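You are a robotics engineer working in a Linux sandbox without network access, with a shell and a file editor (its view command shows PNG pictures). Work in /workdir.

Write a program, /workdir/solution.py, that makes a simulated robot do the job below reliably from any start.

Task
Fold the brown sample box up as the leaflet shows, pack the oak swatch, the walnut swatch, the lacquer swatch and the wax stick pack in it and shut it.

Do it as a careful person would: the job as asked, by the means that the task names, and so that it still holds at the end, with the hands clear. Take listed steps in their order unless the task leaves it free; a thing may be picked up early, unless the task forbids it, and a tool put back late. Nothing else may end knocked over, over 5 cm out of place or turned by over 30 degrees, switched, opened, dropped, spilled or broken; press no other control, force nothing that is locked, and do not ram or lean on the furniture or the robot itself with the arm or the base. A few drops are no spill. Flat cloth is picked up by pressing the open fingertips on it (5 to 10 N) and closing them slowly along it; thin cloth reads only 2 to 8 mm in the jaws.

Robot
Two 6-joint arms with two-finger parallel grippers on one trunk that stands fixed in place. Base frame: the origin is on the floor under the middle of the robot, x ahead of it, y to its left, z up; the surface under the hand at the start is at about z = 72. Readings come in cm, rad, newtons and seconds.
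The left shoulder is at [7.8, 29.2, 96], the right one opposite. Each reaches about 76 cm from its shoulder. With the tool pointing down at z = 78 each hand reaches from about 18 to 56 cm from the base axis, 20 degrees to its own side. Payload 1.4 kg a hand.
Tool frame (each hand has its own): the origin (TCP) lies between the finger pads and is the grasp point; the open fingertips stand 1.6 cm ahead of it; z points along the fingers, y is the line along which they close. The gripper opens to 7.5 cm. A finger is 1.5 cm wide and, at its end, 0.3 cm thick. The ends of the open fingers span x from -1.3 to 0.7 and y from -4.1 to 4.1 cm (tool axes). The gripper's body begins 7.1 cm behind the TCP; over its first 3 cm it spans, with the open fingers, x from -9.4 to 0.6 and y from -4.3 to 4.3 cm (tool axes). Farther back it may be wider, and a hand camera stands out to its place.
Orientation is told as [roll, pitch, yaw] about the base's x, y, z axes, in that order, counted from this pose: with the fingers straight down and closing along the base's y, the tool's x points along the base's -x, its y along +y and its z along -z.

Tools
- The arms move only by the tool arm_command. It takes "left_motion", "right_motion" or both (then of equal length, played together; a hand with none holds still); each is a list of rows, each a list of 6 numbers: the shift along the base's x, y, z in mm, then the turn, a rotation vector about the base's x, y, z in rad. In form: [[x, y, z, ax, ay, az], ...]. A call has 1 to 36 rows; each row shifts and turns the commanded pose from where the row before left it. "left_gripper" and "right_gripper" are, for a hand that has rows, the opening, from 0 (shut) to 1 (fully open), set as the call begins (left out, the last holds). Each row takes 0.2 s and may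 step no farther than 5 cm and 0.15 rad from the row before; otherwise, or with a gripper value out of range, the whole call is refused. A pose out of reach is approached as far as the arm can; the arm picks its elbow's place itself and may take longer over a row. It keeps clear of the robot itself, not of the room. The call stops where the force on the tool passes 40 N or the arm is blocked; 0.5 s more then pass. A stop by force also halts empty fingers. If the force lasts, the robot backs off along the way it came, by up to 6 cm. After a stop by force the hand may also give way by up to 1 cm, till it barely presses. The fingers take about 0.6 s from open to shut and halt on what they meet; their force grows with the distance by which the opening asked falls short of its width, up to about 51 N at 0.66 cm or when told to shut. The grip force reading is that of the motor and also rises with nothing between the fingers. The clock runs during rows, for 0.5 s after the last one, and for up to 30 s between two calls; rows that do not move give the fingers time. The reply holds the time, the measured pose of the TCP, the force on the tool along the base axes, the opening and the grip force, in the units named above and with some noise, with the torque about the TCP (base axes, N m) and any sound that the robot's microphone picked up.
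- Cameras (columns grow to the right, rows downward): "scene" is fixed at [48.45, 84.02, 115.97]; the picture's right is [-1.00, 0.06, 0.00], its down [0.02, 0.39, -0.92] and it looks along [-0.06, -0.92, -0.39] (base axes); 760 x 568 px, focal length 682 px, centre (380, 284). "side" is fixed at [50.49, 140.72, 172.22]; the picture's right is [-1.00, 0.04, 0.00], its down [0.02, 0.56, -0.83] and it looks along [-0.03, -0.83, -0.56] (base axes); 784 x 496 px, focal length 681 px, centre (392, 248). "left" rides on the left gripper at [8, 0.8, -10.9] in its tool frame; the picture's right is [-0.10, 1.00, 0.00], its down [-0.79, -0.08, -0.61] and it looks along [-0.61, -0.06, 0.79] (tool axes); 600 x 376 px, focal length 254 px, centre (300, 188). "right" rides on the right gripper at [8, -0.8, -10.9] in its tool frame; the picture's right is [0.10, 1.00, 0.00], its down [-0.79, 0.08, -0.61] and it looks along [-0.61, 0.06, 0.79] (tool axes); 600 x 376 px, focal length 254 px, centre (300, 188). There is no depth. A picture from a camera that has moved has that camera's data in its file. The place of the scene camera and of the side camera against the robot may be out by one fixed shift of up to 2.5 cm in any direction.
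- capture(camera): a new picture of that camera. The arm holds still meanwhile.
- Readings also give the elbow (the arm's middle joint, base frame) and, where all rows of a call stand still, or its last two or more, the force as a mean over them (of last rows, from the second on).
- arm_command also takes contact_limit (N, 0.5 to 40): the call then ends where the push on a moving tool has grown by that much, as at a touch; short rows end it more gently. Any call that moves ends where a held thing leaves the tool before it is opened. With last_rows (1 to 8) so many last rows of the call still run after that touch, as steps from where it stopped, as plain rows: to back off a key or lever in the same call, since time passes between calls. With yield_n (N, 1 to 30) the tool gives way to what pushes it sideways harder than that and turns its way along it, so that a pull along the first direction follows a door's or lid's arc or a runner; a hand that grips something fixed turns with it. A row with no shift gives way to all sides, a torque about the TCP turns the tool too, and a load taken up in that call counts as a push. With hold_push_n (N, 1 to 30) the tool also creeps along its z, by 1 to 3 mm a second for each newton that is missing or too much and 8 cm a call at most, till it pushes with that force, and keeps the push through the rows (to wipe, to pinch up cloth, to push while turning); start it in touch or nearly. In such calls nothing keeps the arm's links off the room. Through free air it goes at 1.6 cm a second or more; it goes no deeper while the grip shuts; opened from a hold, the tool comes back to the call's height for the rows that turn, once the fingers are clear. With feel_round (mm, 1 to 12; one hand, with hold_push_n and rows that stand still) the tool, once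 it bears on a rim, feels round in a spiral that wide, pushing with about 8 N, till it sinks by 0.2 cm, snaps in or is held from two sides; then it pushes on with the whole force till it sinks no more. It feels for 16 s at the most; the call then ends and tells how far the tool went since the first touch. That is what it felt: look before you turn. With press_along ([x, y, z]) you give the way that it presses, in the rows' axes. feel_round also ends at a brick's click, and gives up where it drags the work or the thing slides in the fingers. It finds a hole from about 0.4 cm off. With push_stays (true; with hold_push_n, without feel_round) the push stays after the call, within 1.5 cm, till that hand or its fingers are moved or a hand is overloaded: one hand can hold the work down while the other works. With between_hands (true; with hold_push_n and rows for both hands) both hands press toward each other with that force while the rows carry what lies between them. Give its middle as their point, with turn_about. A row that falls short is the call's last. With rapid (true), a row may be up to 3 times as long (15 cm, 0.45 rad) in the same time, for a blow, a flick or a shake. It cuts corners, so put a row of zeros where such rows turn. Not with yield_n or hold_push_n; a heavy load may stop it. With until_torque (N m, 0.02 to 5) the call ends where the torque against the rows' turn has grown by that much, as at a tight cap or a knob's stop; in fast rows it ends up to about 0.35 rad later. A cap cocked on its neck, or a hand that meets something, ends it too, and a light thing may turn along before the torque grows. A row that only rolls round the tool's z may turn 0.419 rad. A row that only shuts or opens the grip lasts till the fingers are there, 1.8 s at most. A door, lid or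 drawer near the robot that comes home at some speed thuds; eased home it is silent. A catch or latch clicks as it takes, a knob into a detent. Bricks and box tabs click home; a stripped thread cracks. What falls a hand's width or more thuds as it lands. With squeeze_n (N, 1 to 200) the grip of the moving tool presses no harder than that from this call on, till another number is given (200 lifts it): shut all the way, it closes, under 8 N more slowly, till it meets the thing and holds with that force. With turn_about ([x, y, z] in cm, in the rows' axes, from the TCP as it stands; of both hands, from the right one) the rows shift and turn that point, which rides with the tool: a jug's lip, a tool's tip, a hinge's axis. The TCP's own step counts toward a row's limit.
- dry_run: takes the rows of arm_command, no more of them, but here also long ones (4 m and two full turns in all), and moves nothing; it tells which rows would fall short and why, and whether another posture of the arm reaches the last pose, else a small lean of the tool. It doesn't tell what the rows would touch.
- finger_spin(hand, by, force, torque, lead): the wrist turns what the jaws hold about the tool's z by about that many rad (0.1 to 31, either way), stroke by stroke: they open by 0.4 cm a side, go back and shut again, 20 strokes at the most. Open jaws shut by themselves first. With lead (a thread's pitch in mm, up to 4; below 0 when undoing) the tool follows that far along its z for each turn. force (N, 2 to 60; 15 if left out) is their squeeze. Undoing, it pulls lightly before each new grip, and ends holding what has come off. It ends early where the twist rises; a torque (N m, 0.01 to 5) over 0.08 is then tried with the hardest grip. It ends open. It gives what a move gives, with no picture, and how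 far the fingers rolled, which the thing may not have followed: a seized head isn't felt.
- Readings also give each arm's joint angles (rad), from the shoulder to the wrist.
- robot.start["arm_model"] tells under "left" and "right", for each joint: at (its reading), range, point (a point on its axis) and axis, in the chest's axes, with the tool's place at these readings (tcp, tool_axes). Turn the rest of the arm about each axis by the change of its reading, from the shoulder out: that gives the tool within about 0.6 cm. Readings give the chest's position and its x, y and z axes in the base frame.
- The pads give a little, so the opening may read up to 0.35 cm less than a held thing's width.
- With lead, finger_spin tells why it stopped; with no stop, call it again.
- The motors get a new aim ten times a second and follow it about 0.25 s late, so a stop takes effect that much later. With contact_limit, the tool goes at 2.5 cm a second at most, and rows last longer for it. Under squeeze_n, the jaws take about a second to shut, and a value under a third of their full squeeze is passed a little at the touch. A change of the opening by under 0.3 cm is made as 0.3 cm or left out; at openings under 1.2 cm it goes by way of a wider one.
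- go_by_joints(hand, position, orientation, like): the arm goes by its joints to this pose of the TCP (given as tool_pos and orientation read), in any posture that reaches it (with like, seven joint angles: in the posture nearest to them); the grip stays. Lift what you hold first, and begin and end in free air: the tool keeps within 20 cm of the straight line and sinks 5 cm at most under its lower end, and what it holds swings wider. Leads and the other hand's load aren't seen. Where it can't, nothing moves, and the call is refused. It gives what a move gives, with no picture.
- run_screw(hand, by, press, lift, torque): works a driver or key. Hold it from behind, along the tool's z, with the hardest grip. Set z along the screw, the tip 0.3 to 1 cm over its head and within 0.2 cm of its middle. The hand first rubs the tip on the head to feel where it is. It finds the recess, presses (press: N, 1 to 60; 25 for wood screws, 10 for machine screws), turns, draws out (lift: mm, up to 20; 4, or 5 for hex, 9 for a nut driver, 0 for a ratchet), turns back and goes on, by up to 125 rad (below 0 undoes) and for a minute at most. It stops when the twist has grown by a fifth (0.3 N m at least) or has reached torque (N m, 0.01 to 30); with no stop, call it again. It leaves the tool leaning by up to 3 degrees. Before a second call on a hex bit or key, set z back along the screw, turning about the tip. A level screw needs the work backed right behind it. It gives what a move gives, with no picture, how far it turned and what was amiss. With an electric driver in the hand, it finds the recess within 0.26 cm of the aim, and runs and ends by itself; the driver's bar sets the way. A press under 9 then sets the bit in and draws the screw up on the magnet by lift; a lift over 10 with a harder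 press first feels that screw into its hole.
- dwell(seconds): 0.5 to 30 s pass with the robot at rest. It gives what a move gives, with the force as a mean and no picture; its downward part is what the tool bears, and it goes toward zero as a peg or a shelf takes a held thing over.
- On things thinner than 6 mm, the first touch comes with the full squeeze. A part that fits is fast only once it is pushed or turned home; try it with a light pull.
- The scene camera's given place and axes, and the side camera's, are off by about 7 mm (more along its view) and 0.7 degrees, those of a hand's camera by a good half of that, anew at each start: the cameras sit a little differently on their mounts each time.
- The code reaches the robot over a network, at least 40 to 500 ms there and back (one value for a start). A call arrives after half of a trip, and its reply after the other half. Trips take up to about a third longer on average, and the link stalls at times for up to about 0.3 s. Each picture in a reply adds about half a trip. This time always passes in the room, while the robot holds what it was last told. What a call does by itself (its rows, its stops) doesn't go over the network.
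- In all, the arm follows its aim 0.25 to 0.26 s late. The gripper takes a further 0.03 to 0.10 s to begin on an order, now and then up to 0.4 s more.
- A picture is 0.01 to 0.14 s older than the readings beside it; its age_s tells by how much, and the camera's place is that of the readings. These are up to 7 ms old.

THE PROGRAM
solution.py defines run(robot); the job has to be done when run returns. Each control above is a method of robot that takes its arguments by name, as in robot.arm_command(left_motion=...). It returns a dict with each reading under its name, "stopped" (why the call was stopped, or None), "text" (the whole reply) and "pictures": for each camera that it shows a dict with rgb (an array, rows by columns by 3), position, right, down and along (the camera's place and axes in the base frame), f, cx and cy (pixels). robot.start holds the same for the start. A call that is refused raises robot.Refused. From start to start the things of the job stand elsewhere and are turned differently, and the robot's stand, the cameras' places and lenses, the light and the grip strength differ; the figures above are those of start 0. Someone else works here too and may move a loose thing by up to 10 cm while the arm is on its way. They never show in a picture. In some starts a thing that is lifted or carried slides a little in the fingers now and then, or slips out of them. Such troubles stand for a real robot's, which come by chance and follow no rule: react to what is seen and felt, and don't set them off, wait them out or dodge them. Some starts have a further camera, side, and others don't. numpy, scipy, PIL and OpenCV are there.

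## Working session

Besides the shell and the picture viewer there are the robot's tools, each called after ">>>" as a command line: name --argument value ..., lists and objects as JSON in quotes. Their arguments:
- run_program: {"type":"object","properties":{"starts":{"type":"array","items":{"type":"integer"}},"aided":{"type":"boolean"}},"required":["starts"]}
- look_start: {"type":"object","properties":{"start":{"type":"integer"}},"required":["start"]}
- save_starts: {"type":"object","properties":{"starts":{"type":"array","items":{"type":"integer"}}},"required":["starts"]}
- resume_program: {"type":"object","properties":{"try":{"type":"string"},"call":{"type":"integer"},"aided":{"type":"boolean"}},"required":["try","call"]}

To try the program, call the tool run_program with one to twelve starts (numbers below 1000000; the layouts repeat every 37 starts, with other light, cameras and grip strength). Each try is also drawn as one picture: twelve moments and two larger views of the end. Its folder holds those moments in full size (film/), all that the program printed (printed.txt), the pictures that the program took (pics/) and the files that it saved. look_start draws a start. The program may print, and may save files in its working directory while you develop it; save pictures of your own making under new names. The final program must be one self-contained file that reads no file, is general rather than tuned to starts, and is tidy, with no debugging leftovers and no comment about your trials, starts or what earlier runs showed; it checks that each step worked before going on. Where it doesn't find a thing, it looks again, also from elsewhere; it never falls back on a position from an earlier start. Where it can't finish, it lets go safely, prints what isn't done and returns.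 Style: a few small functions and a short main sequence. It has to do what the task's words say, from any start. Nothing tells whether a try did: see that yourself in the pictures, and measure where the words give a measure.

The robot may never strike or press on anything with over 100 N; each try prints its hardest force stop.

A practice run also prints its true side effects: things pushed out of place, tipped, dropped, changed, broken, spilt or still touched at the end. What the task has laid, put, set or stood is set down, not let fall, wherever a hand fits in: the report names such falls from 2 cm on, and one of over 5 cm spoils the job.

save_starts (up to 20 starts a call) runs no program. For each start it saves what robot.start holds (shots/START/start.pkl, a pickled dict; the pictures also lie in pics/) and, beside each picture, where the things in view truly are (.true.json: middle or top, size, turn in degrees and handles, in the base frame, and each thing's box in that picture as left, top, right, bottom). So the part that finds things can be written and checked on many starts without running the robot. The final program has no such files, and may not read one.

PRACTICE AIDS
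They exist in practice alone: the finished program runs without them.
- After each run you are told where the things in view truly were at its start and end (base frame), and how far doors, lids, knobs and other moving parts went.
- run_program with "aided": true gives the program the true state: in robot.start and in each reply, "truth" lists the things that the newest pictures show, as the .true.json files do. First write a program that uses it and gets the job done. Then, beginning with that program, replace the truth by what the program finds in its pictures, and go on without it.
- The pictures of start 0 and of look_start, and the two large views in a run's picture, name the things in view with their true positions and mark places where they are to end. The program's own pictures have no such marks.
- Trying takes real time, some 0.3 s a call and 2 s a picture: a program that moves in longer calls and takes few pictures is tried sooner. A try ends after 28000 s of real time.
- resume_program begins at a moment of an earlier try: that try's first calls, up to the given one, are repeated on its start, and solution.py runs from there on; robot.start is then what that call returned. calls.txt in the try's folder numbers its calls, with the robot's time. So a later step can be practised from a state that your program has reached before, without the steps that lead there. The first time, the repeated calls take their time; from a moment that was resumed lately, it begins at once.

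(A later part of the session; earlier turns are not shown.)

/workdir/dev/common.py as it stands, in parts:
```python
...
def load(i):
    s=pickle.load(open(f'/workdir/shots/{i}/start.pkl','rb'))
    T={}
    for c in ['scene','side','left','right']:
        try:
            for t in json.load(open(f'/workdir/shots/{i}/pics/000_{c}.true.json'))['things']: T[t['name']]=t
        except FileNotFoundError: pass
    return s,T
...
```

```bash
cd /workdir && for s in 12 22 29; do echo == $s; dev/brief 070_start$s | grep -v -e located -e 'do_job'| cut -c1-112 | uniq -c | sed 's/^ *1 //'; done
```

```text
== 12
--- pinch sideL left -2 -1
--- roll sideL 155.0 left -5 -15 -1
--- pinch sideR left 2 -1
--- roll sideR 121.23 right 5 15 -1
STOP 53 stopped in row 5 (right hand): the force on the tool passed its limit at 40 N (the readings are from aft
--- roll sideR 120.36 right 5 15 -1
STOP 61 stopped in row 2 (right hand): the force on the tool passed its limit at 40 N (the readings are from aft
--- roll sideR 137.71 left 5 -15 -1
      6 --- press sideR left 155.93 -2 -1
!!! FAILED 189 fold_flap sideR (2, -2, 5, -5) 86 92 the sideR does not stay up
--- press sideR left 155.93 -2 -1
--- steer sideR right 11 3 0 1 to (36, -9) -172 room 2.83
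--- steer sideR right 11 3 0 1 to (36, -9) -172 room 10.98
--- roll bearR 150.0 right 0.0 90 1 [-5.0,-10.0,0.3] 12 0 0
!!! FAILED 245 fold_ear bearR the box is not where it should be
--- roll bearR 150.0 right 0.0 90 1 [-5.0,-10.0,0.3] 12 0 0
TXT 269 right hand out of reach, approached as far as the arm can: row 14 (row 14: the arm would meet the other 
TXT 271 right hand out of reach, approached as far as the arm can: row 1 (row 1: the arm would meet the other ar
      3 --- roll bearR 150.0 right 0.0 90 1 [-5.0,-10.0,0.3] 12 0 45
--- roll bearL 150.0 right 0.0 75 -1 [0.0,-10.0,0.3] 26 0 85
--- roll bearL 150.0 right 0.0 75 -1 [0.0,-10.0,0.3] 38 0 85
--- roll fearL 143.75 left 0.0 75 -1 [0.0,10.0,0.3] 38 0 -85
--- roll fearL 143.75 left 0.0 75 -1 [0.0,10.0,0.3] 30 35 -85
--- roll fearL 143.61 left 0.0 75 -1 [5.0,10.0,0.3] 26 0 -85
--- roll fearL 143.53 left 0.0 75 -1 [5.0,10.0,0.3] 26 0 -85
--- steer sideR right 11 3 0 1 to (40, -11) -213 room 8.09
--- roll fearR 150.0 left 0.0 90 1 [-5.0,10.0,0.3] 12 0 -45
--- arrange plan_pinch (37, -13) -210
--- steer sideR right 11 3 0 1 to (37, -13) -210 room 10.03
--- steer sideR right 11 3 0 1 to (37, -13) -210 room 10.95
      5 --- pinch inner right 4.7 1
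--- roll inner 131.0 left 0 30 1
--- lift front left 0 30 1 [-2.0,4.0,0.3] 26 0 -85
--- close front 2 35 1 [0.0,4.0,0.3] 24 65 -85 -6 12 180 90
!!! FAILED 572 fold_front the inner wall does not go over the ears
STOP 573 stopped in row 2 (right hand): the force on the tool passed its limit at 40 N (the readings are from af
--- close front 2 35 1 [0.0,4.0,0.3] 24 65 -85 -6 12 180 65
STOP 606 stopped in row 3 (left hand): the held thing left the tool; the commanded pose is now the measured one
TXT 623 heard: click, click
!!! FAILED 631 fold_front the box is not where it should be
TXT 632 left hand out of reach, approached as far as the arm can: row 1 (row 1: the arm would meet the robot's b
TXT 633 left hand out of reach, approached as far as the arm can: row 1 (row 1: the arm would meet the robot's b
--- arrange plan_close (34, -13) -220
--- steer sideL right 11 3 0 1 to (34, -13) -220 room -3.86
--- close front 2 35 1 [0.0,4.0,0.3] 24 65 -85 -4.5 24 180 65
!!! FAILED 660 fold_front the box is not where it should be
--- close front 2 35 1 [0.0,4.0,0.3] 24 65 -85 -6 12 180 65
!!! FAILED 679 fold_front the box is not where it should be
END sideR=90 fearR=90 front=89 top=84 inner=179 fearL=-70 sideL=92
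== 22
      2 --- pinch sideL right 2 1
STOP 31 stopped in row 13 (right hand): the arm was blocked (hand on something outside); the commanded pose is n
--- roll sideL 155.0 left -2 -30 -1
--- pinch sideR right 5 -1
--- roll sideR 129.99 right 5 30 -1
TXT 66 right hand out of reach, approached as far as the arm can: row 2 (row 2: the arm would meet the robot's b
--- arrange plan_roll (40, -13) -150
--- steer sideL right 11 3 0 -1 to (40, -13) -150 room 8.7
--- roll sideR 129.73 right 5 0 -1
      7 --- press sideR right 155.93 2 1
!!! FAILED 227 fold_flap sideR (2, -2, 5, -5) 86 92 the sideR does not stay up
     10 --- press sideR right 155.93 2 1
!!! FAILED 438 fold_flap sideR (2, -2, 5, -5) 86 92 the sideR does not stay up
      5 --- press sideR right 155.93 2 1
!!! FAILED 551 fold_flap sideR (2, -2, 5, -5) 86 92 the box is not where it should be
--- arrange plan_press (43, -9) -150
--- steer sideR right 11 3 0 -1 to (43, -9) -150 room -0.13
      2 --- press sideR right 155.93 2 1
--- steer sideR right 11 3 0 -1 to (36, -9) -172 room 1.23
!!! FAILED 629 steer (36, -9) -172 the box is not where it should be
--- steer sideR right 11 3 0 -1 to (36, -9) -172 room 3.38
!!! FAILED 652 steer (36, -9) -172 the box is not where it should be
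--- roll bearR 150.0 right 0.0 90 1 [-5.0,-10.0,0.3] 12 0 45
!!! FAILED 682 fold_ear bearR the box is not where it should be
--- roll bearL 150.0 right 0.0 75 -1 [-5.0,-10.0,0.3] 26 0 85
!!! FAILED 704 fold_ear bearL the box is not where it should be
--- roll bearL 150.0 right 0.0 75 -1 [-5.0,-10.0,0.3] 26 0 85
!!! FAILED 726 fold_ear bearL the box is not where it should be
--- roll bearL 150.0 right 0.0 75 -1 [-5.0,-10.0,0.3] 26 0 45
!!! FAILED 748 fold_ear bearL the box is not where it should be
--- roll bearL 150.0 right 0.0 75 -1 [-5.0,-10.0,0.3] 26 0 45
!!! FAILED 770 fold_ear bearL the box is not where it should be
END sideR=83 sideL=89 fearL=-20
== 29
--- carry lacquer swatch right 270 12 1 0 [36.24,11.17,0.0] -381.01
--- carry oak swatch right 270 12 1 0 [50.74,2.35,0.0] -401.61
--- pinch sideR right 2 -1
--- roll sideR 155.0 right -5 -15 -1
--- press sideR right 155.93 2 -1
--- pinch sideL right 2 -1
--- roll sideL 146.56 right 2 -30 -1
--- press sideL right 155.93 2 -1
!!! FAILED 125 fold_flap sideL (2, -2, 5, -5) 86 92 the box is not where it should be
--- press sideL right 155.93 2 -1
--- steer sideR right 11 3 0 -1 to (36, -9) -172 room 1.58
--- roll bearR 150.0 right 0.0 90 1 [-5.0,-10.0,0.3] 12 0 45
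!!! FAILED 168 fold_ear bearR the box is not where it should be
      2 --- roll bearR 150.0 right 0.0 90 1 [-5.0,-10.0,0.3] 12 0 45
!!! FAILED 198 fold_ear bearR the box is not where it should be
      2 --- roll bearR 150.0 right 0.0 90 1 [-5.0,-10.0,0.3] 12 0 45
--- roll bearR 150.0 right 0.0 90 1 [-5.0,-10.0,0.3] 26 0 45
--- roll bearR 150.0 right 0.0 90 1 [-5.0,-10.0,0.3] 12 0 45
      2 --- roll bearL 150.0 right 0.0 75 -1 [-5.0,-10.0,0.3] 30 -35 85
--- arrange plan_roll (34, -9) -180
--- steer sideR right 11 3 0 1 to (34, -9) -180 room 0.91
--- roll fearL 150.0 left 0.0 75 -1 [-5.0,10.0,0.3] 38 0 -85
--- steer sideR right 11 3 0 1 to (40, -11) -213 room 0.99
      4 --- roll fearR 150.0 left 0.0 90 1 [-5.0,10.0,0.3] 12 0 -45
--- pinch inner right 4.7 -1
--- arrange plan_pinch (37, -9) -220
--- steer sideR right 11 3 0 1 to (37, -9) -220 room 1.0
--- pinch inner left 4.7 1
--- pinch inner right 4.7 1
--- arrange plan_roll (34, -13) -220
--- steer sideR right 11 3 0 1 to (34, -13) -220 room 3.61
--- roll inner 127.24 left 4.7 15 1
--- pinch inner right 4.7 1
--- roll inner 131.07 left 0 30 1
--- lift front left 0 15 1 [0.0,5.0,0.3] 24 65 -85
!!! FAILED 501 fold_front the box is not where it should be
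--- lift front left 0 15 1 [0.0,5.0,0.3] 24 65 -85
--- close front 2 35 1 [0.0,4.0,0.3] 24 65 -85 -6 12 180 65
TXT 576 heard: click, click
--- arrange plan_pinch (34, -17) -190
--- steer sideR right 11 -3 0 1 to (34, -17) -190 room 8.15
--- pinch wingL right 1.5 1
--- arrange plan_roll (34, -17) -200
--- steer sideR right 11 3 0 1 to (34, -17) -200 room 8.64
--- roll wingL 134.15 right -0.5 0 1
STOP 622 stopped in row 19 (right hand): the force on the tool passed its limit at 50 N (the readings are from a
--- roll wingL 111.16 right -0.5 0 -1
--- arrange plan_press (34, -17) -190
--- steer sideR right 11 -3 0 1 to (34, -17) -190 room 8.71
--- steer sideR right 11 3 0 1 to (34, -17) -190 room 6.11
--- press wingL right 161.02 1.5 1
STOP 678 stopped in row 1 (right hand): the force on the tool passed its limit at 44 N (the readings are from af
!!! FAILED 678 fold_flap wingL (1.5, 4, -0.5) 88 95 stopped in row 1 (right hand): the force on the tool passed 
--- arrange plan_press (37, -17) -200
--- steer sideR right 11 3 0 1 to (37, -17) -200 room 10.57
--- arrange plan_press (34, -17) -190
--- steer sideR right 11 3 0 1 to (34, -17) -190 room 8.98
--- press wingL right 161.02 1.5 1
resync right [-1.93,0.73,-1.44]
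--- steer sideR right 11 3 0 1 to (40, -13) -170 room 5.23
--- pinch tuck right 0 1
--- roll tuck 132.2 right 0 0 1
--- pinch wingR right 1.5 1
--- roll wingR 135.05 right 1.5 -15 1
--- press wingR right 161.02 1.5 1
--- raise right wingL 1.5 15 1 -35 [0.0,-1.0,0.3] 30 35 -45
!!! FAILED 844 pack oak swatch the oak swatch is not to be seen
!!! FAILED 855 pack oak swatch the oak swatch is not to be seen
!!! FAILED 864 pack oak swatch the oak swatch is not to be seen
!!! FAILED 873 pack oak swatch the oak swatch is not to be seen
!!! FAILED 882 pack oak swatch the oak swatch is not to be seen
!!! FAILED 891 pack oak swatch the oak swatch is not to be seen
END fearL=90 top=84 inner=179 front=89 fearR=90 sideL=89 sideR=92 back=34 wingR=92 wingL=91 tuck=78
```

```bash
cd /workdir && cat > dev/part <<'EOF'
#!/usr/bin/env python3
# part RUN_startK a b : log lines between calls a and b
import sys,re,os
a,b=int(sys.argv[2]),int(sys.argv[3]); n=0; pend=[]
for l in open('/workdir/runs/'+sys.argv[1]+'/log.txt'):
    m=re.match(r'\s*(?:[a-zA-Z!]+ )+?(\d+) ',l) if not l.startswith(('---','items','  haz','  felt','  miss')) else None
    if 'trim' in l and not os.environ.get('TRIM'): continue
    if m:
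        n=int(m[1])
        if a<=n<=b: print(''.join(pend),end=''); print(l.rstrip()[:int(os.environ.get('W',140))])
        pend=[]
    else: pend.append(l.rstrip()[:120]+'\n')
EOF
chmod +x dev/part; dev/part 070_start10 70 140 | grep -v -e 'around' ; dev/part 070_start6 60 125
```

```text
  route 70 r tip [-4.8,1.4,1.0] w 6.19 g 0 F [0,-1,19] sideL=109 boxerr [-0.5,-0.3] -1.6
  route 71 r tip [-4.6,1.4,1.0] w 5.71 g 0 F [0,-2,21] sideL=115 boxerr [-0.5,-0.3] -1.6
  route 72 r tip [-4.4,1.4,0.9] w 5.28 g 0 F [-1,-3,20] sideL=122 boxerr [-0.5,-0.3] -1.6
  route 73 r tip [-4.3,1.5,0.8] w 4.49 g 0 F [1,-2,21] sideL=136 boxerr [-0.5,-0.3] -1.6
  route 74 r tip [-4.3,1.4,0.8] w 4.1 g 1 F [1,-1,18] sideL=142 boxerr [-0.5,-0.3] -1.6
  route 75 r tip [-4.6,1.4,0.6] w 3.77 g 3 F [0,-1,16] sideL=145 boxerr [-0.5,-0.3] -1.6
  held 76 r tip [-4.7,1.4,0.5] w 3.53 g 3 F [-1,0,16] sideL=146 boxerr [-0.5,-0.3] -1.6
  route 77 r tip [-5.1,1.7,1.1] w 4.51 g 0 F [-1,-1,11] sideL=124 boxerr [-0.5,-0.3] -1.6
  route 78 r tip [-5.6,1.6,1.4] w 5.57 g 0 F [-2,0,10] sideL=108 boxerr [-0.5,-0.3] -1.6
  route 79 r tip [-6.1,1.6,1.4] w 6.62 g 0 F [-1,0,9] sideL=93 boxerr [-0.5,-0.3] -1.6
look 81 r 0.73 off [-0.3,-0.5,-0.5] [-0.3,1.5,0.1] boxerr [-0.3,-0.4] -1.4 sideL 87/88
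--- pinch sideR right 2 -1
look 83 r 0.92 off [-0.1,-0.5,-0.2] [0.5,0.9,0.1] boxerr [-0.5,-0.1] -1.5 sideR 1/1
  shut 89 r tip [11.5,2.0,-0.3] w 5.16 g 17 F [-2,1,28]  boxerr [-0.2,-0.1] -1.5
  rolled 90 r tip [10.5,2.0,1.1] w 4.2 g 21 F [4,2,26] sideR=43 boxerr [-0.4,-0.1] -1.5
  held 91 r tip [10.4,2.0,1.1] w 4.18 g 20 F [3,2,27] sideR=43 boxerr [-0.4,-0.2] -0.5
look 94 r 0.89 off [-0.1,-0.5,-0.2] [0.3,1.0,0.1] boxerr [-0.6,-0.1] -1.2 sideR 24/21
--- roll sideR 138.59 right 5 -15 -1
look 96 r 0.77 off [0.0,-0.4,-0.3] [1.7,0.8,0.2] boxerr [-0.8,-0.1] -1.0 sideR 22/21
  gripped 101 r tip [9.8,5.4,2.0] w 0.22 g 52 F [0,-1,9] sideR=45 boxerr [-1.7,-0.2] 1.0
  rolled 102 r tip [5.9,4.6,2.0] w 0.22 g 52 F [-1,0,4] sideR=134 boxerr [-1.3,-0.2] -3.0
  held 103 r tip [5.9,4.6,2.0] w 0.22 g 52 F [-1,0,4] sideR=134 boxerr [-1.3,-0.2] -3.0
look 107 r 0.85 off [0.0,-0.5,-0.4] [0.5,0.7,0.2] boxerr [-0.6,-0.1] -2.0 sideR 83/80
--- press sideR right 155.93 2 1
look 109 r 0.88 off [-0.0,-0.5,-0.1] [-0.2,0.6,0.2] boxerr [-0.4,0.0] -1.9 sideR 81/80
  route 112 r tip [6.4,2.1,0.9] w 7.44 g 0 F [1,-1,3] sideR=80 boxerr [-0.4,0.0] -1.9
  route 113 r tip [6.4,1.9,0.7] w 7.42 g 0 F [0,0,14] sideR=80 boxerr [-0.4,0.0] -1.9
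  route 114 r tip [5.7,1.8,1.4] w 6.82 g 0 F [4,2,20] sideR=97 boxerr [-0.4,0.0] -1.9
  route 115 r tip [5.4,1.8,1.4] w 6.22 g 0 F [2,2,19] sideR=105 boxerr [-0.4,0.0] -1.9
  route 116 r tip [5.1,1.9,1.3] w 5.71 g 0 F [3,1,19] sideR=111 boxerr [-0.5,-0.1] -1.9
  route 117 r tip [4.9,1.9,1.2] w 5.14 g 0 F [3,1,18] sideR=118 boxerr [-0.5,-0.1] -1.9
  route 118 r tip [4.7,1.9,1.0] w 4.56 g 0 F [2,2,19] sideR=125 boxerr [-0.5,-0.1] -1.9
  route 119 r tip [4.6,1.9,0.9] w 4.03 g 0 F [0,1,19] sideR=134 boxerr [-0.5,-0.1] -1.9
  route 120 r tip [4.9,1.8,0.7] w 3.58 g 3 F [-1,1,17] sideR=138 boxerr [-0.5,-0.1] -1.9
  held 121 r tip [4.9,1.8,0.7] w 3.58 g 2 F [-1,2,19] sideR=138 boxerr [-0.4,-0.1] -1.9
  route 122 r tip [5.3,1.8,1.3] w 4.63 g 0 F [2,-1,8] sideR=120 boxerr [-0.4,-0.1] -1.9
  route 123 r tip [5.7,1.8,1.6] w 5.81 g 0 F [1,0,9] sideR=105 boxerr [-0.4,-0.1] -1.9
  route 124 r tip [6.3,1.8,1.7] w 6.86 g 0 F [0,0,8] sideR=90 boxerr [-0.4,-0.1] -1.9
look 126 r 0.88 off [-0.0,-0.5,-0.2] [-0.5,0.7,0.3] boxerr [-0.5,-0.3] -1.6 sideR 84/82
--- press sideR right 155.93 2 1
look 128 r 0.89 off [-0.0,-0.5,-0.1] [-0.3,0.5,0.3] boxerr [-0.5,-0.2] -1.6 sideR 83/82
  route 131 r tip [6.3,2.0,0.9] w 7.44 g 0 F [2,1,5] sideR=82 boxerr [-0.5,-0.2] -1.6
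  route 132 r tip [6.2,1.9,0.8] w 7.42 g 0 F [2,0,15] sideR=82 boxerr [-0.5,-0.2] -1.6
  route 133 r tip [5.6,1.8,1.4] w 6.72 g 0 F [4,1,19] sideR=98 boxerr [-0.4,-0.2] -1.6
  route 134 r tip [5.3,1.8,1.4] w 6.12 g 0 F [3,1,20] sideR=106 boxerr [-0.4,-0.2] -1.6
  route 135 r tip [5.1,1.8,1.3] w 5.64 g 0 F [4,1,19] sideR=112 boxerr [-0.4,-0.2] -1.6
  route 136 r tip [4.9,1.8,1.2] w 5.04 g 0 F [3,1,19] sideR=119 boxerr [-0.5,-0.2] -1.6
  route 137 r tip [4.7,1.8,1.1] w 4.56 g 0 F [1,1,19] sideR=125 boxerr [-0.5,-0.2] -1.6
  route 138 r tip [4.6,1.8,0.9] w 4.03 g 0 F [-1,1,21] sideR=134 boxerr [-0.5,-0.2] -1.6
  route 139 r tip [4.8,1.8,0.7] w 3.58 g 2 F [-2,1,18] sideR=138 boxerr [-0.5,-0.2] -1.6
  held 140 r tip [4.9,1.8,0.7] w 3.58 g 3 F [0,0,19] sideR=138 boxerr [-0.5,-0.2] -1.6
  held 60 r tip [10.0,1.8,1.4] w 4.24 g 18 F [2,0,28] sideR=44 boxerr [-0.0,0.2] -0.3
look 63 r 0.87 off [0.1,-0.0,-0.2] [0.3,-0.5,0.7] boxerr [-0.4,0.1] -0.0 sideR 23/22
--- roll sideR 150.87 right 2 -30 -1
look 65 r 0.78 off [0.0,-0.1,0.4] [0.1,-0.7,0.6] boxerr [-0.2,-0.0] -0.2 sideR 22/22
STOP 68 stopped in row 5 (right hand): the force on the tool passed its limit at 40 N (the readings are from after the stop); the commanded 
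look 71 r 0.84 off [0.0,-0.1,0.5] [0.1,-0.9,0.6] boxerr [-0.4,-0.1] 0.1 sideR 23/22
--- roll sideR 150.89 right 2 -30 -1
look 73 r 0.85 off [0.0,-0.1,0.6] [-0.1,-0.6,0.6] boxerr [-0.2,0.0] -0.0 sideR 23/22
STOP 76 stopped in row 5 (right hand): the force on the tool passed its limit at 40 N (the readings are from after the stop); the commanded 
look 79 r 0.84 off [0.0,-0.1,0.5] [0.1,-0.8,0.6] boxerr [-0.3,-0.2] 0.2 sideR 22/22
--- roll sideR 150.85 right 2 -30 -1
look 81 r 0.82 off [0.1,-0.2,0.6] [-0.0,-0.7,0.6] boxerr [-0.2,-0.0] 0.1 sideR 23/22
  around 85 r tip [10.8,2.0,1.5] w 2.99 g 0 F [2,-2,5] sideR=22 boxerr [-0.2,-0.0] 0.1
  gripped 86 r tip [10.0,3.4,2.7] w 0.21 g 57 F [-1,-1,7] sideR=48 boxerr [-1.2,0.5] 3.1
  rolled 87 r tip [5.1,3.0,2.8] w 0.29 g 57 F [1,0,8] sideR=144 boxerr [-0.8,1.4] -2.9
  held 88 r tip [5.2,2.8,2.6] w 0.21 g 56 F [-1,1,7] sideR=148 boxerr [-0.5,1.2] -2.9
look 92 r 0.67 off [0.0,-0.1,0.1] [-0.1,0.2,0.6] boxerr [-0.0,0.2] 0.3 sideR 86/89
--- press sideR right 155.93 2 -1
look 94 r 0.8 off [0.1,-0.1,-0.2] [0.8,-0.5,0.8] boxerr [-0.1,0.3] 0.5 sideR 85/89
  route 96 r tip [6.2,2.0,0.7] w 7.46 g 0 F [0,0,0] sideR=89 boxerr [-0.1,0.3] 0.5
  route 97 r tip [6.1,2.0,0.6] w 7.44 g 0 F [1,-1,13] sideR=89 boxerr [-0.1,0.3] 0.5
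  route 98 r tip [5.3,1.9,1.3] w 6.66 g 0 F [3,-1,20] sideR=100 boxerr [-0.1,0.3] 0.5
  route 99 r tip [5.0,1.9,1.3] w 6.06 g 0 F [3,0,20] sideR=108 boxerr [-0.1,0.3] 0.5
  route 100 r tip [4.7,1.9,1.2] w 5.56 g 0 F [2,0,20] sideR=114 boxerr [-0.1,0.3] 0.5
  route 101 r tip [4.5,1.9,1.1] w 5.1 g 0 F [3,-1,20] sideR=121 boxerr [-0.1,0.3] 0.5
  route 102 r tip [4.4,1.9,1.0] w 4.52 g 0 F [3,-1,22] sideR=130 boxerr [-0.1,0.3] 0.5
  route 103 r tip [4.3,1.9,0.8] w 3.98 g 0 F [0,1,21] sideR=140 boxerr [-0.1,0.3] 0.5
  route 104 r tip [4.5,2.1,0.7] w 3.64 g 4 F [-1,1,19] sideR=145 boxerr [-0.1,0.3] 0.5
  held 105 r tip [4.4,2.0,0.7] w 3.64 g 2 F [-1,1,21] sideR=145 boxerr [-0.1,0.3] 0.5
  route 106 r tip [4.7,2.0,1.2] w 4.52 g 0 F [2,-2,10] sideR=127 boxerr [-0.1,0.3] 0.5
  route 107 r tip [5.2,2.0,1.5] w 5.67 g 0 F [-1,2,9] sideR=110 boxerr [-0.1,0.3] 0.5
  route 108 r tip [5.7,2.0,1.6] w 6.63 g 0 F [0,1,10] sideR=97 boxerr [-0.1,0.3] 0.5
look 110 r 0.77 off [0.1,-0.1,-0.3] [0.8,-0.6,0.7] boxerr [-0.1,0.3] 0.2 sideR 86/89
--- press sideR right 155.93 2 -1
look 112 r 0.77 off [0.1,-0.1,-0.3] [0.9,-0.6,0.7] boxerr [-0.1,0.4] 0.2 sideR 86/89
  route 114 r tip [6.4,2.2,0.9] w 7.49 g 0 F [1,-2,0] sideR=89 boxerr [-0.1,0.4] 0.2
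  route 115 r tip [6.2,2.2,0.5] w 7.46 g 0 F [1,0,13] sideR=89 boxerr [-0.1,0.4] 0.2
  route 116 r tip [5.4,2.1,1.2] w 6.58 g 0 F [4,-2,21] sideR=100 boxerr [-0.0,0.4] 0.2
  route 117 r tip [5.2,2.1,1.2] w 6.08 g 0 F [3,-1,20] sideR=107 boxerr [-0.0,0.4] 0.2
  route 118 r tip [4.9,2.1,1.2] w 5.59 g 0 F [3,-1,22] sideR=113 boxerr [-0.0,0.4] 0.2
  route 119 r tip [4.7,2.1,1.0] w 4.99 g 0 F [5,0,21] sideR=121 boxerr [-0.0,0.4] 0.2
  route 120 r tip [4.5,2.1,0.9] w 4.52 g 0 F [3,-1,20] sideR=129 boxerr [-0.0,0.4] 0.2
  route 121 r tip [4.4,2.1,0.8] w 3.98 g 0 F [2,0,21] sideR=139 boxerr [-0.0,0.4] 0.2
  route 122 r tip [4.5,2.2,0.6] w 3.61 g 2 F [-1,0,20] sideR=144 boxerr [-0.0,0.4] 0.2
  held 123 r tip [4.5,2.2,0.6] w 3.61 g 2 F [0,1,21] sideR=144 boxerr [-0.0,0.4] 0.2
  route 124 r tip [4.8,2.1,1.1] w 4.5 g 0 F [3,-2,9] sideR=126 boxerr [-0.0,0.4] 0.2
  route 125 r tip [5.3,2.1,1.4] w 5.67 g 0 F [0,2,10] sideR=110 boxerr [-0.0,0.4] 0.2
```

```bash
cd /workdir && cat > dev/calls <<'EOF'
#!/usr/bin/env python3
# calls RUN_startK a b : raw calls
import sys,pickle,numpy as np
np.set_printoptions(precision=2,suppress=True,linewidth=200)
for n,name,kw,r in pickle.load(open('/workdir/runs/'+sys.argv[1]+'/hist.pkl','rb')):
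    if int(sys.argv[2])<=n<=int(sys.argv[3]):
        o={k:(round(v,2) if isinstance(v,float) else v) for k,v in kw.items() if 'motion' not in k}
        print(n,name,o,'t',r.get('t'))
        for h in('left','right'):
            if h+'_motion' in kw:
                m=np.array(kw[h+'_motion']); print('   ',h[0],len(m),'rows sum',m.sum(0),'max %.0f'%np.linalg.norm(m[:,:3],axis=1).max(),'->',r[h+'_tool_pos'],'F',r[h+'_contact_force'],'w',r[h+'_gripper_width'],'J',np.array(r[h+'_joint angles']))
        if r.get('stopped'): print('    STOP',r['stopped'][:400])
        for l in r['text'].split('\n'):
            if 'out of reach' in l or 'heard' in l: print('    ',l[:300])
EOF
chmod +x dev/calls; dev/calls 070_start6 66 68; dev/calls 070_start6 82 85;  dev/calls 070_start12 51 53; dev/calls 070_start12 59 61; dev/calls 070_start0 46 47; dev/part 070_start12 44 62; ls runs/070_start6/film | head -3
```

```text
66 arm_command {} t 159.6
    r 2 rows sum [  3.03   1.44 -39.78   0.01   0.     0.  ] max 20 -> [37.63, -29.11, 74.62] F [-1.3, 0.1, 2.0] w 2.99 J [-0.24  0.52  0.    2.66 -0.69  1.16  0.46]
67 arm_command {} t 160.5
    r 1 rows sum [ 1.82  0.75 -0.22  0.   -0.    0.  ] max 2 -> [37.88, -29.01, 74.57] F [-1.2, -0.9, -0.8] w 2.99 J [-0.24  0.52  0.    2.65 -0.69  1.16  0.46]
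68 arm_command {} t 162.1
    r 5 rows sum [ 6.49 16.22 -6.    0.   -0.    0.  ] max 6 -> [38.17, -28.64, 74.11] F [0.0, 0.1, 1.2] w 2.99 J [-0.22  0.55  0.    2.65 -0.73  1.19  0.5 ]
    STOP stopped in row 5 (right hand): the force on the tool passed its limit at 40 N (the readings are from after the stop); the commanded pose is now the measured one
82 arm_command {} t 177.5
    r 2 rows sum [ -1.5    2.08 -34.47  -0.     0.     0.  ] max 17 -> [37.71, -29.16, 74.57] F [0.4, -0.4, 1.7] w 2.99 J [-0.25  0.52  0.    2.66 -0.7   1.15  0.46]
83 arm_command {} t 178.4
    r 1 rows sum [-0.03  1.99 -1.08 -0.    0.    0.  ] max 2 -> [37.71, -28.73, 74.36] F [-0.5, -0.1, 0.7] w 2.99 J [-0.23  0.53  0.    2.66 -0.71  1.16  0.47]
84 arm_command {} t 179.3
    r 1 rows sum [ 0.01 -2.36  1.03 -0.    0.    0.  ] max 3 -> [37.63, -28.9, 74.36] F [0.0, -0.3, -0.4] w 2.99 J [-0.24  0.53  0.    2.66 -0.7   1.16  0.47]
85 arm_command {} t 181.0
    r 5 rows sum [ 6.59 16.2  -6.   -0.    0.   -0.  ] max 6 -> [38.31, -27.46, 74.12] F [-2.8, -1.2, 4.6] w 2.99 J [-0.18  0.55  0.    2.65 -0.74  1.2   0.52]
51 arm_command {} t 152.3
    r 2 rows sum [ -2.43   2.43 -34.92   0.     0.    -0.02] max 18 -> [30.43, -12.12, 75.16] F [-1.1, -1.0, 1.7] w 3.02 J [ 0.28  0.53  0.    2.72 -0.66  1.16  1.24]
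52 arm_command {} t 153.1
    r 1 rows sum [-2.3  -1.1  -1.98  0.    0.    0.  ] max 3 -> [30.19, -12.33, 74.89] F [0.0, 0.7, 1.7] w 3.02 J [ 0.27  0.55  0.    2.73 -0.69  1.15  1.24]
53 arm_command {} t 154.7
    r 5 rows sum [14.63 10.24 -6.   -0.    0.   -0.  ] max 6 -> [30.35, -12.07, 74.28] F [0.7, 0.3, -0.2] w 3.02 J [ 0.28  0.58  0.    2.7  -0.65  1.15  1.26]
    STOP stopped in row 5 (right hand): the force on the tool passed its limit at 40 N (the readings are from after the stop); the commanded pose is now the measured one
59 arm_command {} t 159.9
    r 2 rows sum [ -0.01   3.02 -33.6   -0.01   0.02   0.  ] max 17 -> [30.1, -12.15, 75.05] F [-0.7, 0.4, 1.0] w 3.02 J [ 0.28  0.53  0.    2.73 -0.67  1.16  1.25]
60 arm_command {} t 161.4
    r 5 rows sum [14.7  10.21 -6.   -0.    0.    0.  ] max 6 -> [31.6, -11.1, 74.53] F [0.0, -1.2, -1.1] w 3.02 J [ 0.31  0.58  0.    2.66 -0.66  1.18  1.27]
61 arm_command {'squeeze_n': 200, 'right_gripper': 0.0} t 162.3
    r 6 rows sum [ -9.87  -6.85 -11.98  -0.     0.     0.  ] max 17 -> [32.6, -10.37, 75.79] F [0.2, 0.9, 1.7] w 0.21 J [ 0.3   0.57  0.    2.66 -0.71  1.13  1.28]
    STOP stopped in row 2 (right hand): the force on the tool passed its limit at 40 N (the readings are from after the stop); the commanded pose is now the measured one
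46 arm_command {'squeeze_n': 21, 'right_gripper': 0.0} t 102.6
    r 6 rows sum [-5.52 -3.16  0.8  -0.01  0.01  0.  ] max 6 -> [40.19, -13.28, 73.57] F [-0.5, 0.5, 30.9] w 6.31 J [ 0.57  0.81  0.    1.72  0.68  1.57 -1.46]
47 arm_command {} t 104.9
    r 12 rows sum [-82.19 -63.68  20.1    0.09  -0.36  -0.03] max 20 -> [39.61, -13.86, 74.62] F [0.2, -0.2, 1.2] w 5.74 J [ 0.58  0.56  0.    2.21  0.07  1.61 -1.45]
    STOP stopped in row 8 (right hand): the force on the tool passed its limit at 40 N (the readings are from after the stop); the commanded pose is now the measured one
  held 44 l tip [10.4,2.0,1.2] w 4.34 g 17 F [4,-1,25] sideR=38 boxerr [0.2,-0.1] -0.2
look 47 l 0.79 off [0.1,0.1,-0.4] [0.0,-0.6,0.5] boxerr [0.1,-0.1] 0.4 sideR 21/20
--- roll sideR 121.23 right 5 15 -1
look 50 r 0.73 off [0.0,-0.1,0.1] [2.1,1.7,-0.3] boxerr [0.1,0.0] 1.0 sideR 20/20
STOP 53 stopped in row 5 (right hand): the force on the tool passed its limit at 40 N (the readings are from after the stop); the commanded 
look 56 r 0.79 off [0.0,-0.1,0.1] [2.7,1.2,-0.2] boxerr [0.2,-0.2] 1.3 sideR 18/20
--- roll sideR 120.36 right 5 15 -1
look 58 r 0.73 off [0.0,-0.2,0.1] [2.1,1.6,-0.3] boxerr [0.2,0.0] 1.2 sideR 20/20
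  around 60 r tip [10.9,5.0,1.3] w 3.02 g 0 F [1,1,-1] sideR=20 boxerr [0.2,0.0] 1.2
STOP 61 stopped in row 2 (right hand): the force on the tool passed its limit at 40 N (the readings are from after the stop); the commanded 
00_0s.png
01_41s.png
02_80s.png
```

```bash
cd /workdir && cat > dev/pinches <<'EOF'
#!/usr/bin/env python3
import sys,re,glob,pickle,numpy as np
for d in sorted(glob.glob('/workdir/runs/'+sys.argv[1]+'*')):
    L=[l.rstrip() for l in open(d+'/log.txt')]; H={n:r for n,_,_,r in pickle.load(open(d+'/hist.pkl','rb'))}
    for i,l in enumerate(L):
        if l.startswith('--- pinch'):
            seg=[]
            for m in L[i+1:]:
                if m.startswith('---'): break
                seg.append(m)
            looks=[m for m in seg if m.startswith('look')]; out=[]
            for m in seg:
                w=m.split()
                if w[0] in('shut','rolled'):
                    a=re.search(r'\w+=(\d+)',m); out.append('%s%s x%s w%s F%s %s'%(w[0][0],w[1],w[4],w[6],w[10],a[1] if a else ''))
                if w[0]=='STOP': out.append('STOP '+('blk' if 'blocked' in m else 'F' if 'force' in m else '?'))
            z=re.search(r'off \[.*?,.*?,(.*?)\]',looks[0])[1] if looks else ''
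            print(d[-2:].strip('t'),l[10:].replace('right','r').replace('left','l'),looks[0].split()[-1] if looks else '','z',z,*out,'=>',looks[-1].split()[-1] if len(looks)>1 else '')
EOF
chmod +x dev/pinches; dev/pinches 070
```

```text
0 sideL r 2 1 0/0 z -0.1 s46 x[-10.3,1.8,-0.1] w6.31 F[0,-1,31]  STOP F r47 x[-10.1,2.1,1.0] w5.74 F[0,0,1] 8 => 11/8
0 sideL r 2 1 9/8 z -0.1 s58 x[-10.9,1.7,-0.2] w5.38 F[-1,-1,29] 8 r59 x[-7.0,1.6,-0.1] w1.36 F[2,-2,16] 8 => 19/7
0 sideL r 2 -1 6/7 z 0.0 s81 x[-10.0,2.1,-0.1] w6.61 F[1,-1,30] 7 r82 x[-5.9,2.2,-0.3] w0.0 F[-4,0,7] 18 => 20/18
10 sideL r 2 1 -0/0 z -0.2 s30 x[-10.2,1.6,-0.5] w6.43 F[1,0,29]  STOP blk r31 x[-8.2,1.9,1.4] w0.0 F[0,0,-1] 6 => 8/6
10 sideL r 2 1 7/6 z -0.1 s40 x[-10.7,1.5,-0.5] w5.54 F[0,-1,29] 6 STOP blk r41 x[-10.6,1.9,2.8] w3.19 F[-1,-1,1] 16 => 18/16
10 sideR r 2 -1 1/1 z -0.2 s89 x[11.5,2.0,-0.3] w5.16 F[-2,1,28]  r90 x[10.5,2.0,1.1] w4.2 F[4,2,26] 43 => 24/21
10 inner r 4.7 -1 1/1 z -0.3 s377 x[4.6,-14.0,5.9] w0.0 F[1,-1,0]  r378 x[4.6,-14.0,5.9] w0.0 F[0,0,0]  => 
10 inner l 4.7 1 2/1 z -0.2 s412 x[5.1,-14.7,-0.7] w6.72 F[-3,2,28]  r413 x[5.2,-13.7,0.3] w4.37 F[1,-2,24] 42 => 19/19
10 inner r 4.7 -1 19/19 z -0.3 s427 x[5.1,-15.1,-0.6] w4.73 F[-1,0,29] 29 r428 x[5.1,-12.6,0.4] w0.24 F[0,-5,9] 124 => 26/58
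10 wingL r 1.5 1 1/0 z -0.1 s547 x[-8.9,20.8,-0.2] w6.36 F[0,0,27]  r548 x[-5.3,20.7,0.4] w0.0 F[-4,0,8] 17 => 18/17
10 wingL r 1.5 1 16/17 z -0.0 s558 x[-8.9,20.8,-0.1] w6.12 F[2,0,26] 17 r559 x[-7.2,20.6,1.6] w3.24 F[-3,1,14] 60 => 31/34
10 tuck r 0 1 -0/1 z 0.1 s651 x[-0.2,27.5,-0.2] w6.29 F[0,1,28]  r652 x[-0.2,26.5,1.4] w4.03 F[-2,4,23] 51 => 28/26
10 wingR r 1.5 1 1/1 z -0.2 s679 x[10.2,20.6,-0.3] w5.5 F[-1,1,22]  r680 x[9.4,20.6,0.7] w3.48 F[2,1,27] 45 => 27/22
12 sideL l -2 -1 -1/0 z -0.1 s16 x[-10.1,-2.0,-0.3] w6.58 F[0,-1,30]  r17 x[-9.4,-1.9,1.5] w5.1 F[-2,0,27] 50 => 24/23
12 sideR l 2 -1 -1/0 z -0.2 s42 x[10.5,1.8,-0.2] w6.55 F[0,0,28]  r43 x[10.3,2.0,1.3] w4.5 F[4,-1,27] 38 => 21/20
12 inner r 4.7 1 -2/0 z -0.5 s468 x[4.9,-14.9,-0.7] w6.19 F[-1,0,28]  r469 x[4.8,-11.8,0.1] w0.7 F[0,-4,10]  => -7/0
12 inner r 4.7 1 -7/0 z -0.7 s480 x[4.8,-14.7,-0.7] w6.5 F[-1,-1,26]  r481 x[4.8,-12.4,0.5] w2.39 F[-2,-3,8]  => -9/0
12 inner r 4.7 1 -8/0 z -0.7 s489 x[4.8,-14.4,-0.8] w6.73 F[-1,-2,27]  r490 x[4.9,-12.2,0.6] w3.59 F[1,-6,11] 3 => -7/3
12 inner r 4.7 1 -6/3 z -0.6 s501 x[4.9,-14.6,-0.7] w6.58 F[-1,2,27] 3 r502 x[4.9,-11.4,-0.1] w1.17 F[-1,-3,10] 6 => 3/6
12 inner r 4.7 1 2/6 z -0.4 s512 x[4.8,-15.0,-0.5] w6.42 F[-1,1,27] 6 r513 x[4.8,-13.3,1.3] w4.42 F[1,-5,13] 47 => 18/20
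22 sideL r 2 1 -2/0 z -0.1 s18 x[-10.3,1.8,-0.8] w6.08 F[-1,0,24]  r19 x[-8.4,1.5,1.6] w2.89 F[-1,0,15] 10 => 13/10
22 sideL r 2 1 11/10 z -0.0 s30 x[-10.5,1.8,-0.7] w5.97 F[0,0,26] 10 STOP blk r31 x[-10.2,1.7,3.3] w3.65 F[2,-1,0] 21 => 22/21
22 sideR r 5 -1 0/1 z -0.9 s58 x[11.7,5.3,-0.6] w5.02 F[-2,-1,18]  r59 x[10.9,4.9,-0.6] w4.33 F[4,-2,19] 43 => 22/21
29 sideR r 2 -1 -2/0 z 0.0 s45 x[10.5,1.9,-0.4] w6.62 F[0,1,27]  r46 x[9.3,2.0,1.4] w4.24 F[1,2,28] 40 => 23/22
29 sideL r 2 -1 -2/0 z 0.1 s87 x[-10.2,2.0,-0.4] w6.42 F[0,1,30]  r88 x[-8.7,2.0,0.9] w3.78 F[-3,1,20] 19 => 21/19
29 inner r 4.7 -1 0/0 z -0.2 s409 x[5.0,-12.9,5.7] w0.0 F[0,1,1]  r410 x[5.0,-12.9,5.7] w0.0 F[0,-1,-1]  => 2/0
29 inner l 4.7 1 0/0 z -0.2 s433 x[4.9,-14.6,-0.5] w6.5 F[-1,1,27]  r434 x[4.9,-12.1,0.2] w2.08 F[1,-2,22] 7 => 10/7
29 inner r 4.7 1 15/7 z -0.2 s443 x[5.6,-14.8,6.0] w0.0 F[0,1,1] 7 r444 x[5.6,-14.8,6.0] w0.0 F[0,0,0] 7 => 19/7
29 inner r 4.7 1 7/7 z -0.0 s479 x[4.5,-14.7,-0.2] w6.32 F[0,1,28] 7 r480 x[4.6,-13.3,1.8] w3.88 F[1,-5,14] 43 => 19/18
29 wingL r 1.5 1 -0/0 z -0.0 s600 x[-9.1,20.8,-0.2] w6.2 F[1,0,29]  r601 x[-6.7,20.6,1.1] w2.12 F[1,-1,19] 22 => 22/22
29 tuck r 0 1 -1/1 z 0.1 s757 x[0.3,27.5,-0.3] w6.56 F[-2,0,28]  r758 x[0.1,26.5,1.5] w4.16 F[-2,5,26] 55 => 29/29
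29 wingR r 1.5 1 2/2 z -0.1 s783 x[10.3,20.5,-0.5] w5.6 F[-2,1,25]  r784 x[9.1,20.6,0.6] w3.44 F[1,3,23] 46 => 26/22
6 sideR r 2 -1 -2/0 z -0.1 s58 x[10.7,1.7,-0.6] w6.19 F[-1,-1,30]  r59 x[9.5,1.8,1.5] w4.84 F[1,2,28] 48 => 23/22
6 sideL r 2 -1 -0/0 z -0.2 s218 x[-10.3,1.9,-0.5] w6.92 F[0,0,30]  r219 x[-8.4,2.1,0.5] w3.07 F[-1,1,17] 23 => 25/23
6 inner r 4.7 -1 -0/0 z -0.6 s429 x[5.2,-14.6,-0.7] w6.21 F[1,1,28]  r430 x[5.5,-11.7,0.1] w1.95 F[-1,-3,8]  => 5/0
6 inner r 4.7 1 4/0 z -0.5 s442 x[4.4,-15.1,-0.5] w6.32 F[2,4,27]  r443 x[4.3,-11.5,-0.0] w1.38 F[0,-3,14]  => 7/1
6 inner r 4.7 1 5/1 z -0.5 s455 x[4.4,-15.0,-0.6] w6.42 F[1,0,27]  r456 x[4.3,-11.8,0.3] w2.86 F[-1,-3,10] 2 => 8/2
6 inner r 4.7 1 6/2 z -0.5 s466 x[4.7,-15.2,-0.6] w6.5 F[1,2,28] 2 r467 x[4.4,-11.8,0.1] w2.42 F[-2,-4,14] 5 => 11/5
6 inner r 4.7 1 9/5 z -0.4 s476 x[4.6,-15.1,-0.5] w6.32 F[0,-1,27] 5 r477 x[4.5,-12.4,0.4] w3.67 F[-1,-4,11] 8 => 13/7
6 inner r 4.7 1 6/6 z -0.3 s501 x[4.6,-15.1,-0.4] w6.66 F[0,2,25] 6 r502 x[4.4,-13.1,1.0] w4.71 F[-2,-6,14] 41 => 17/14
```

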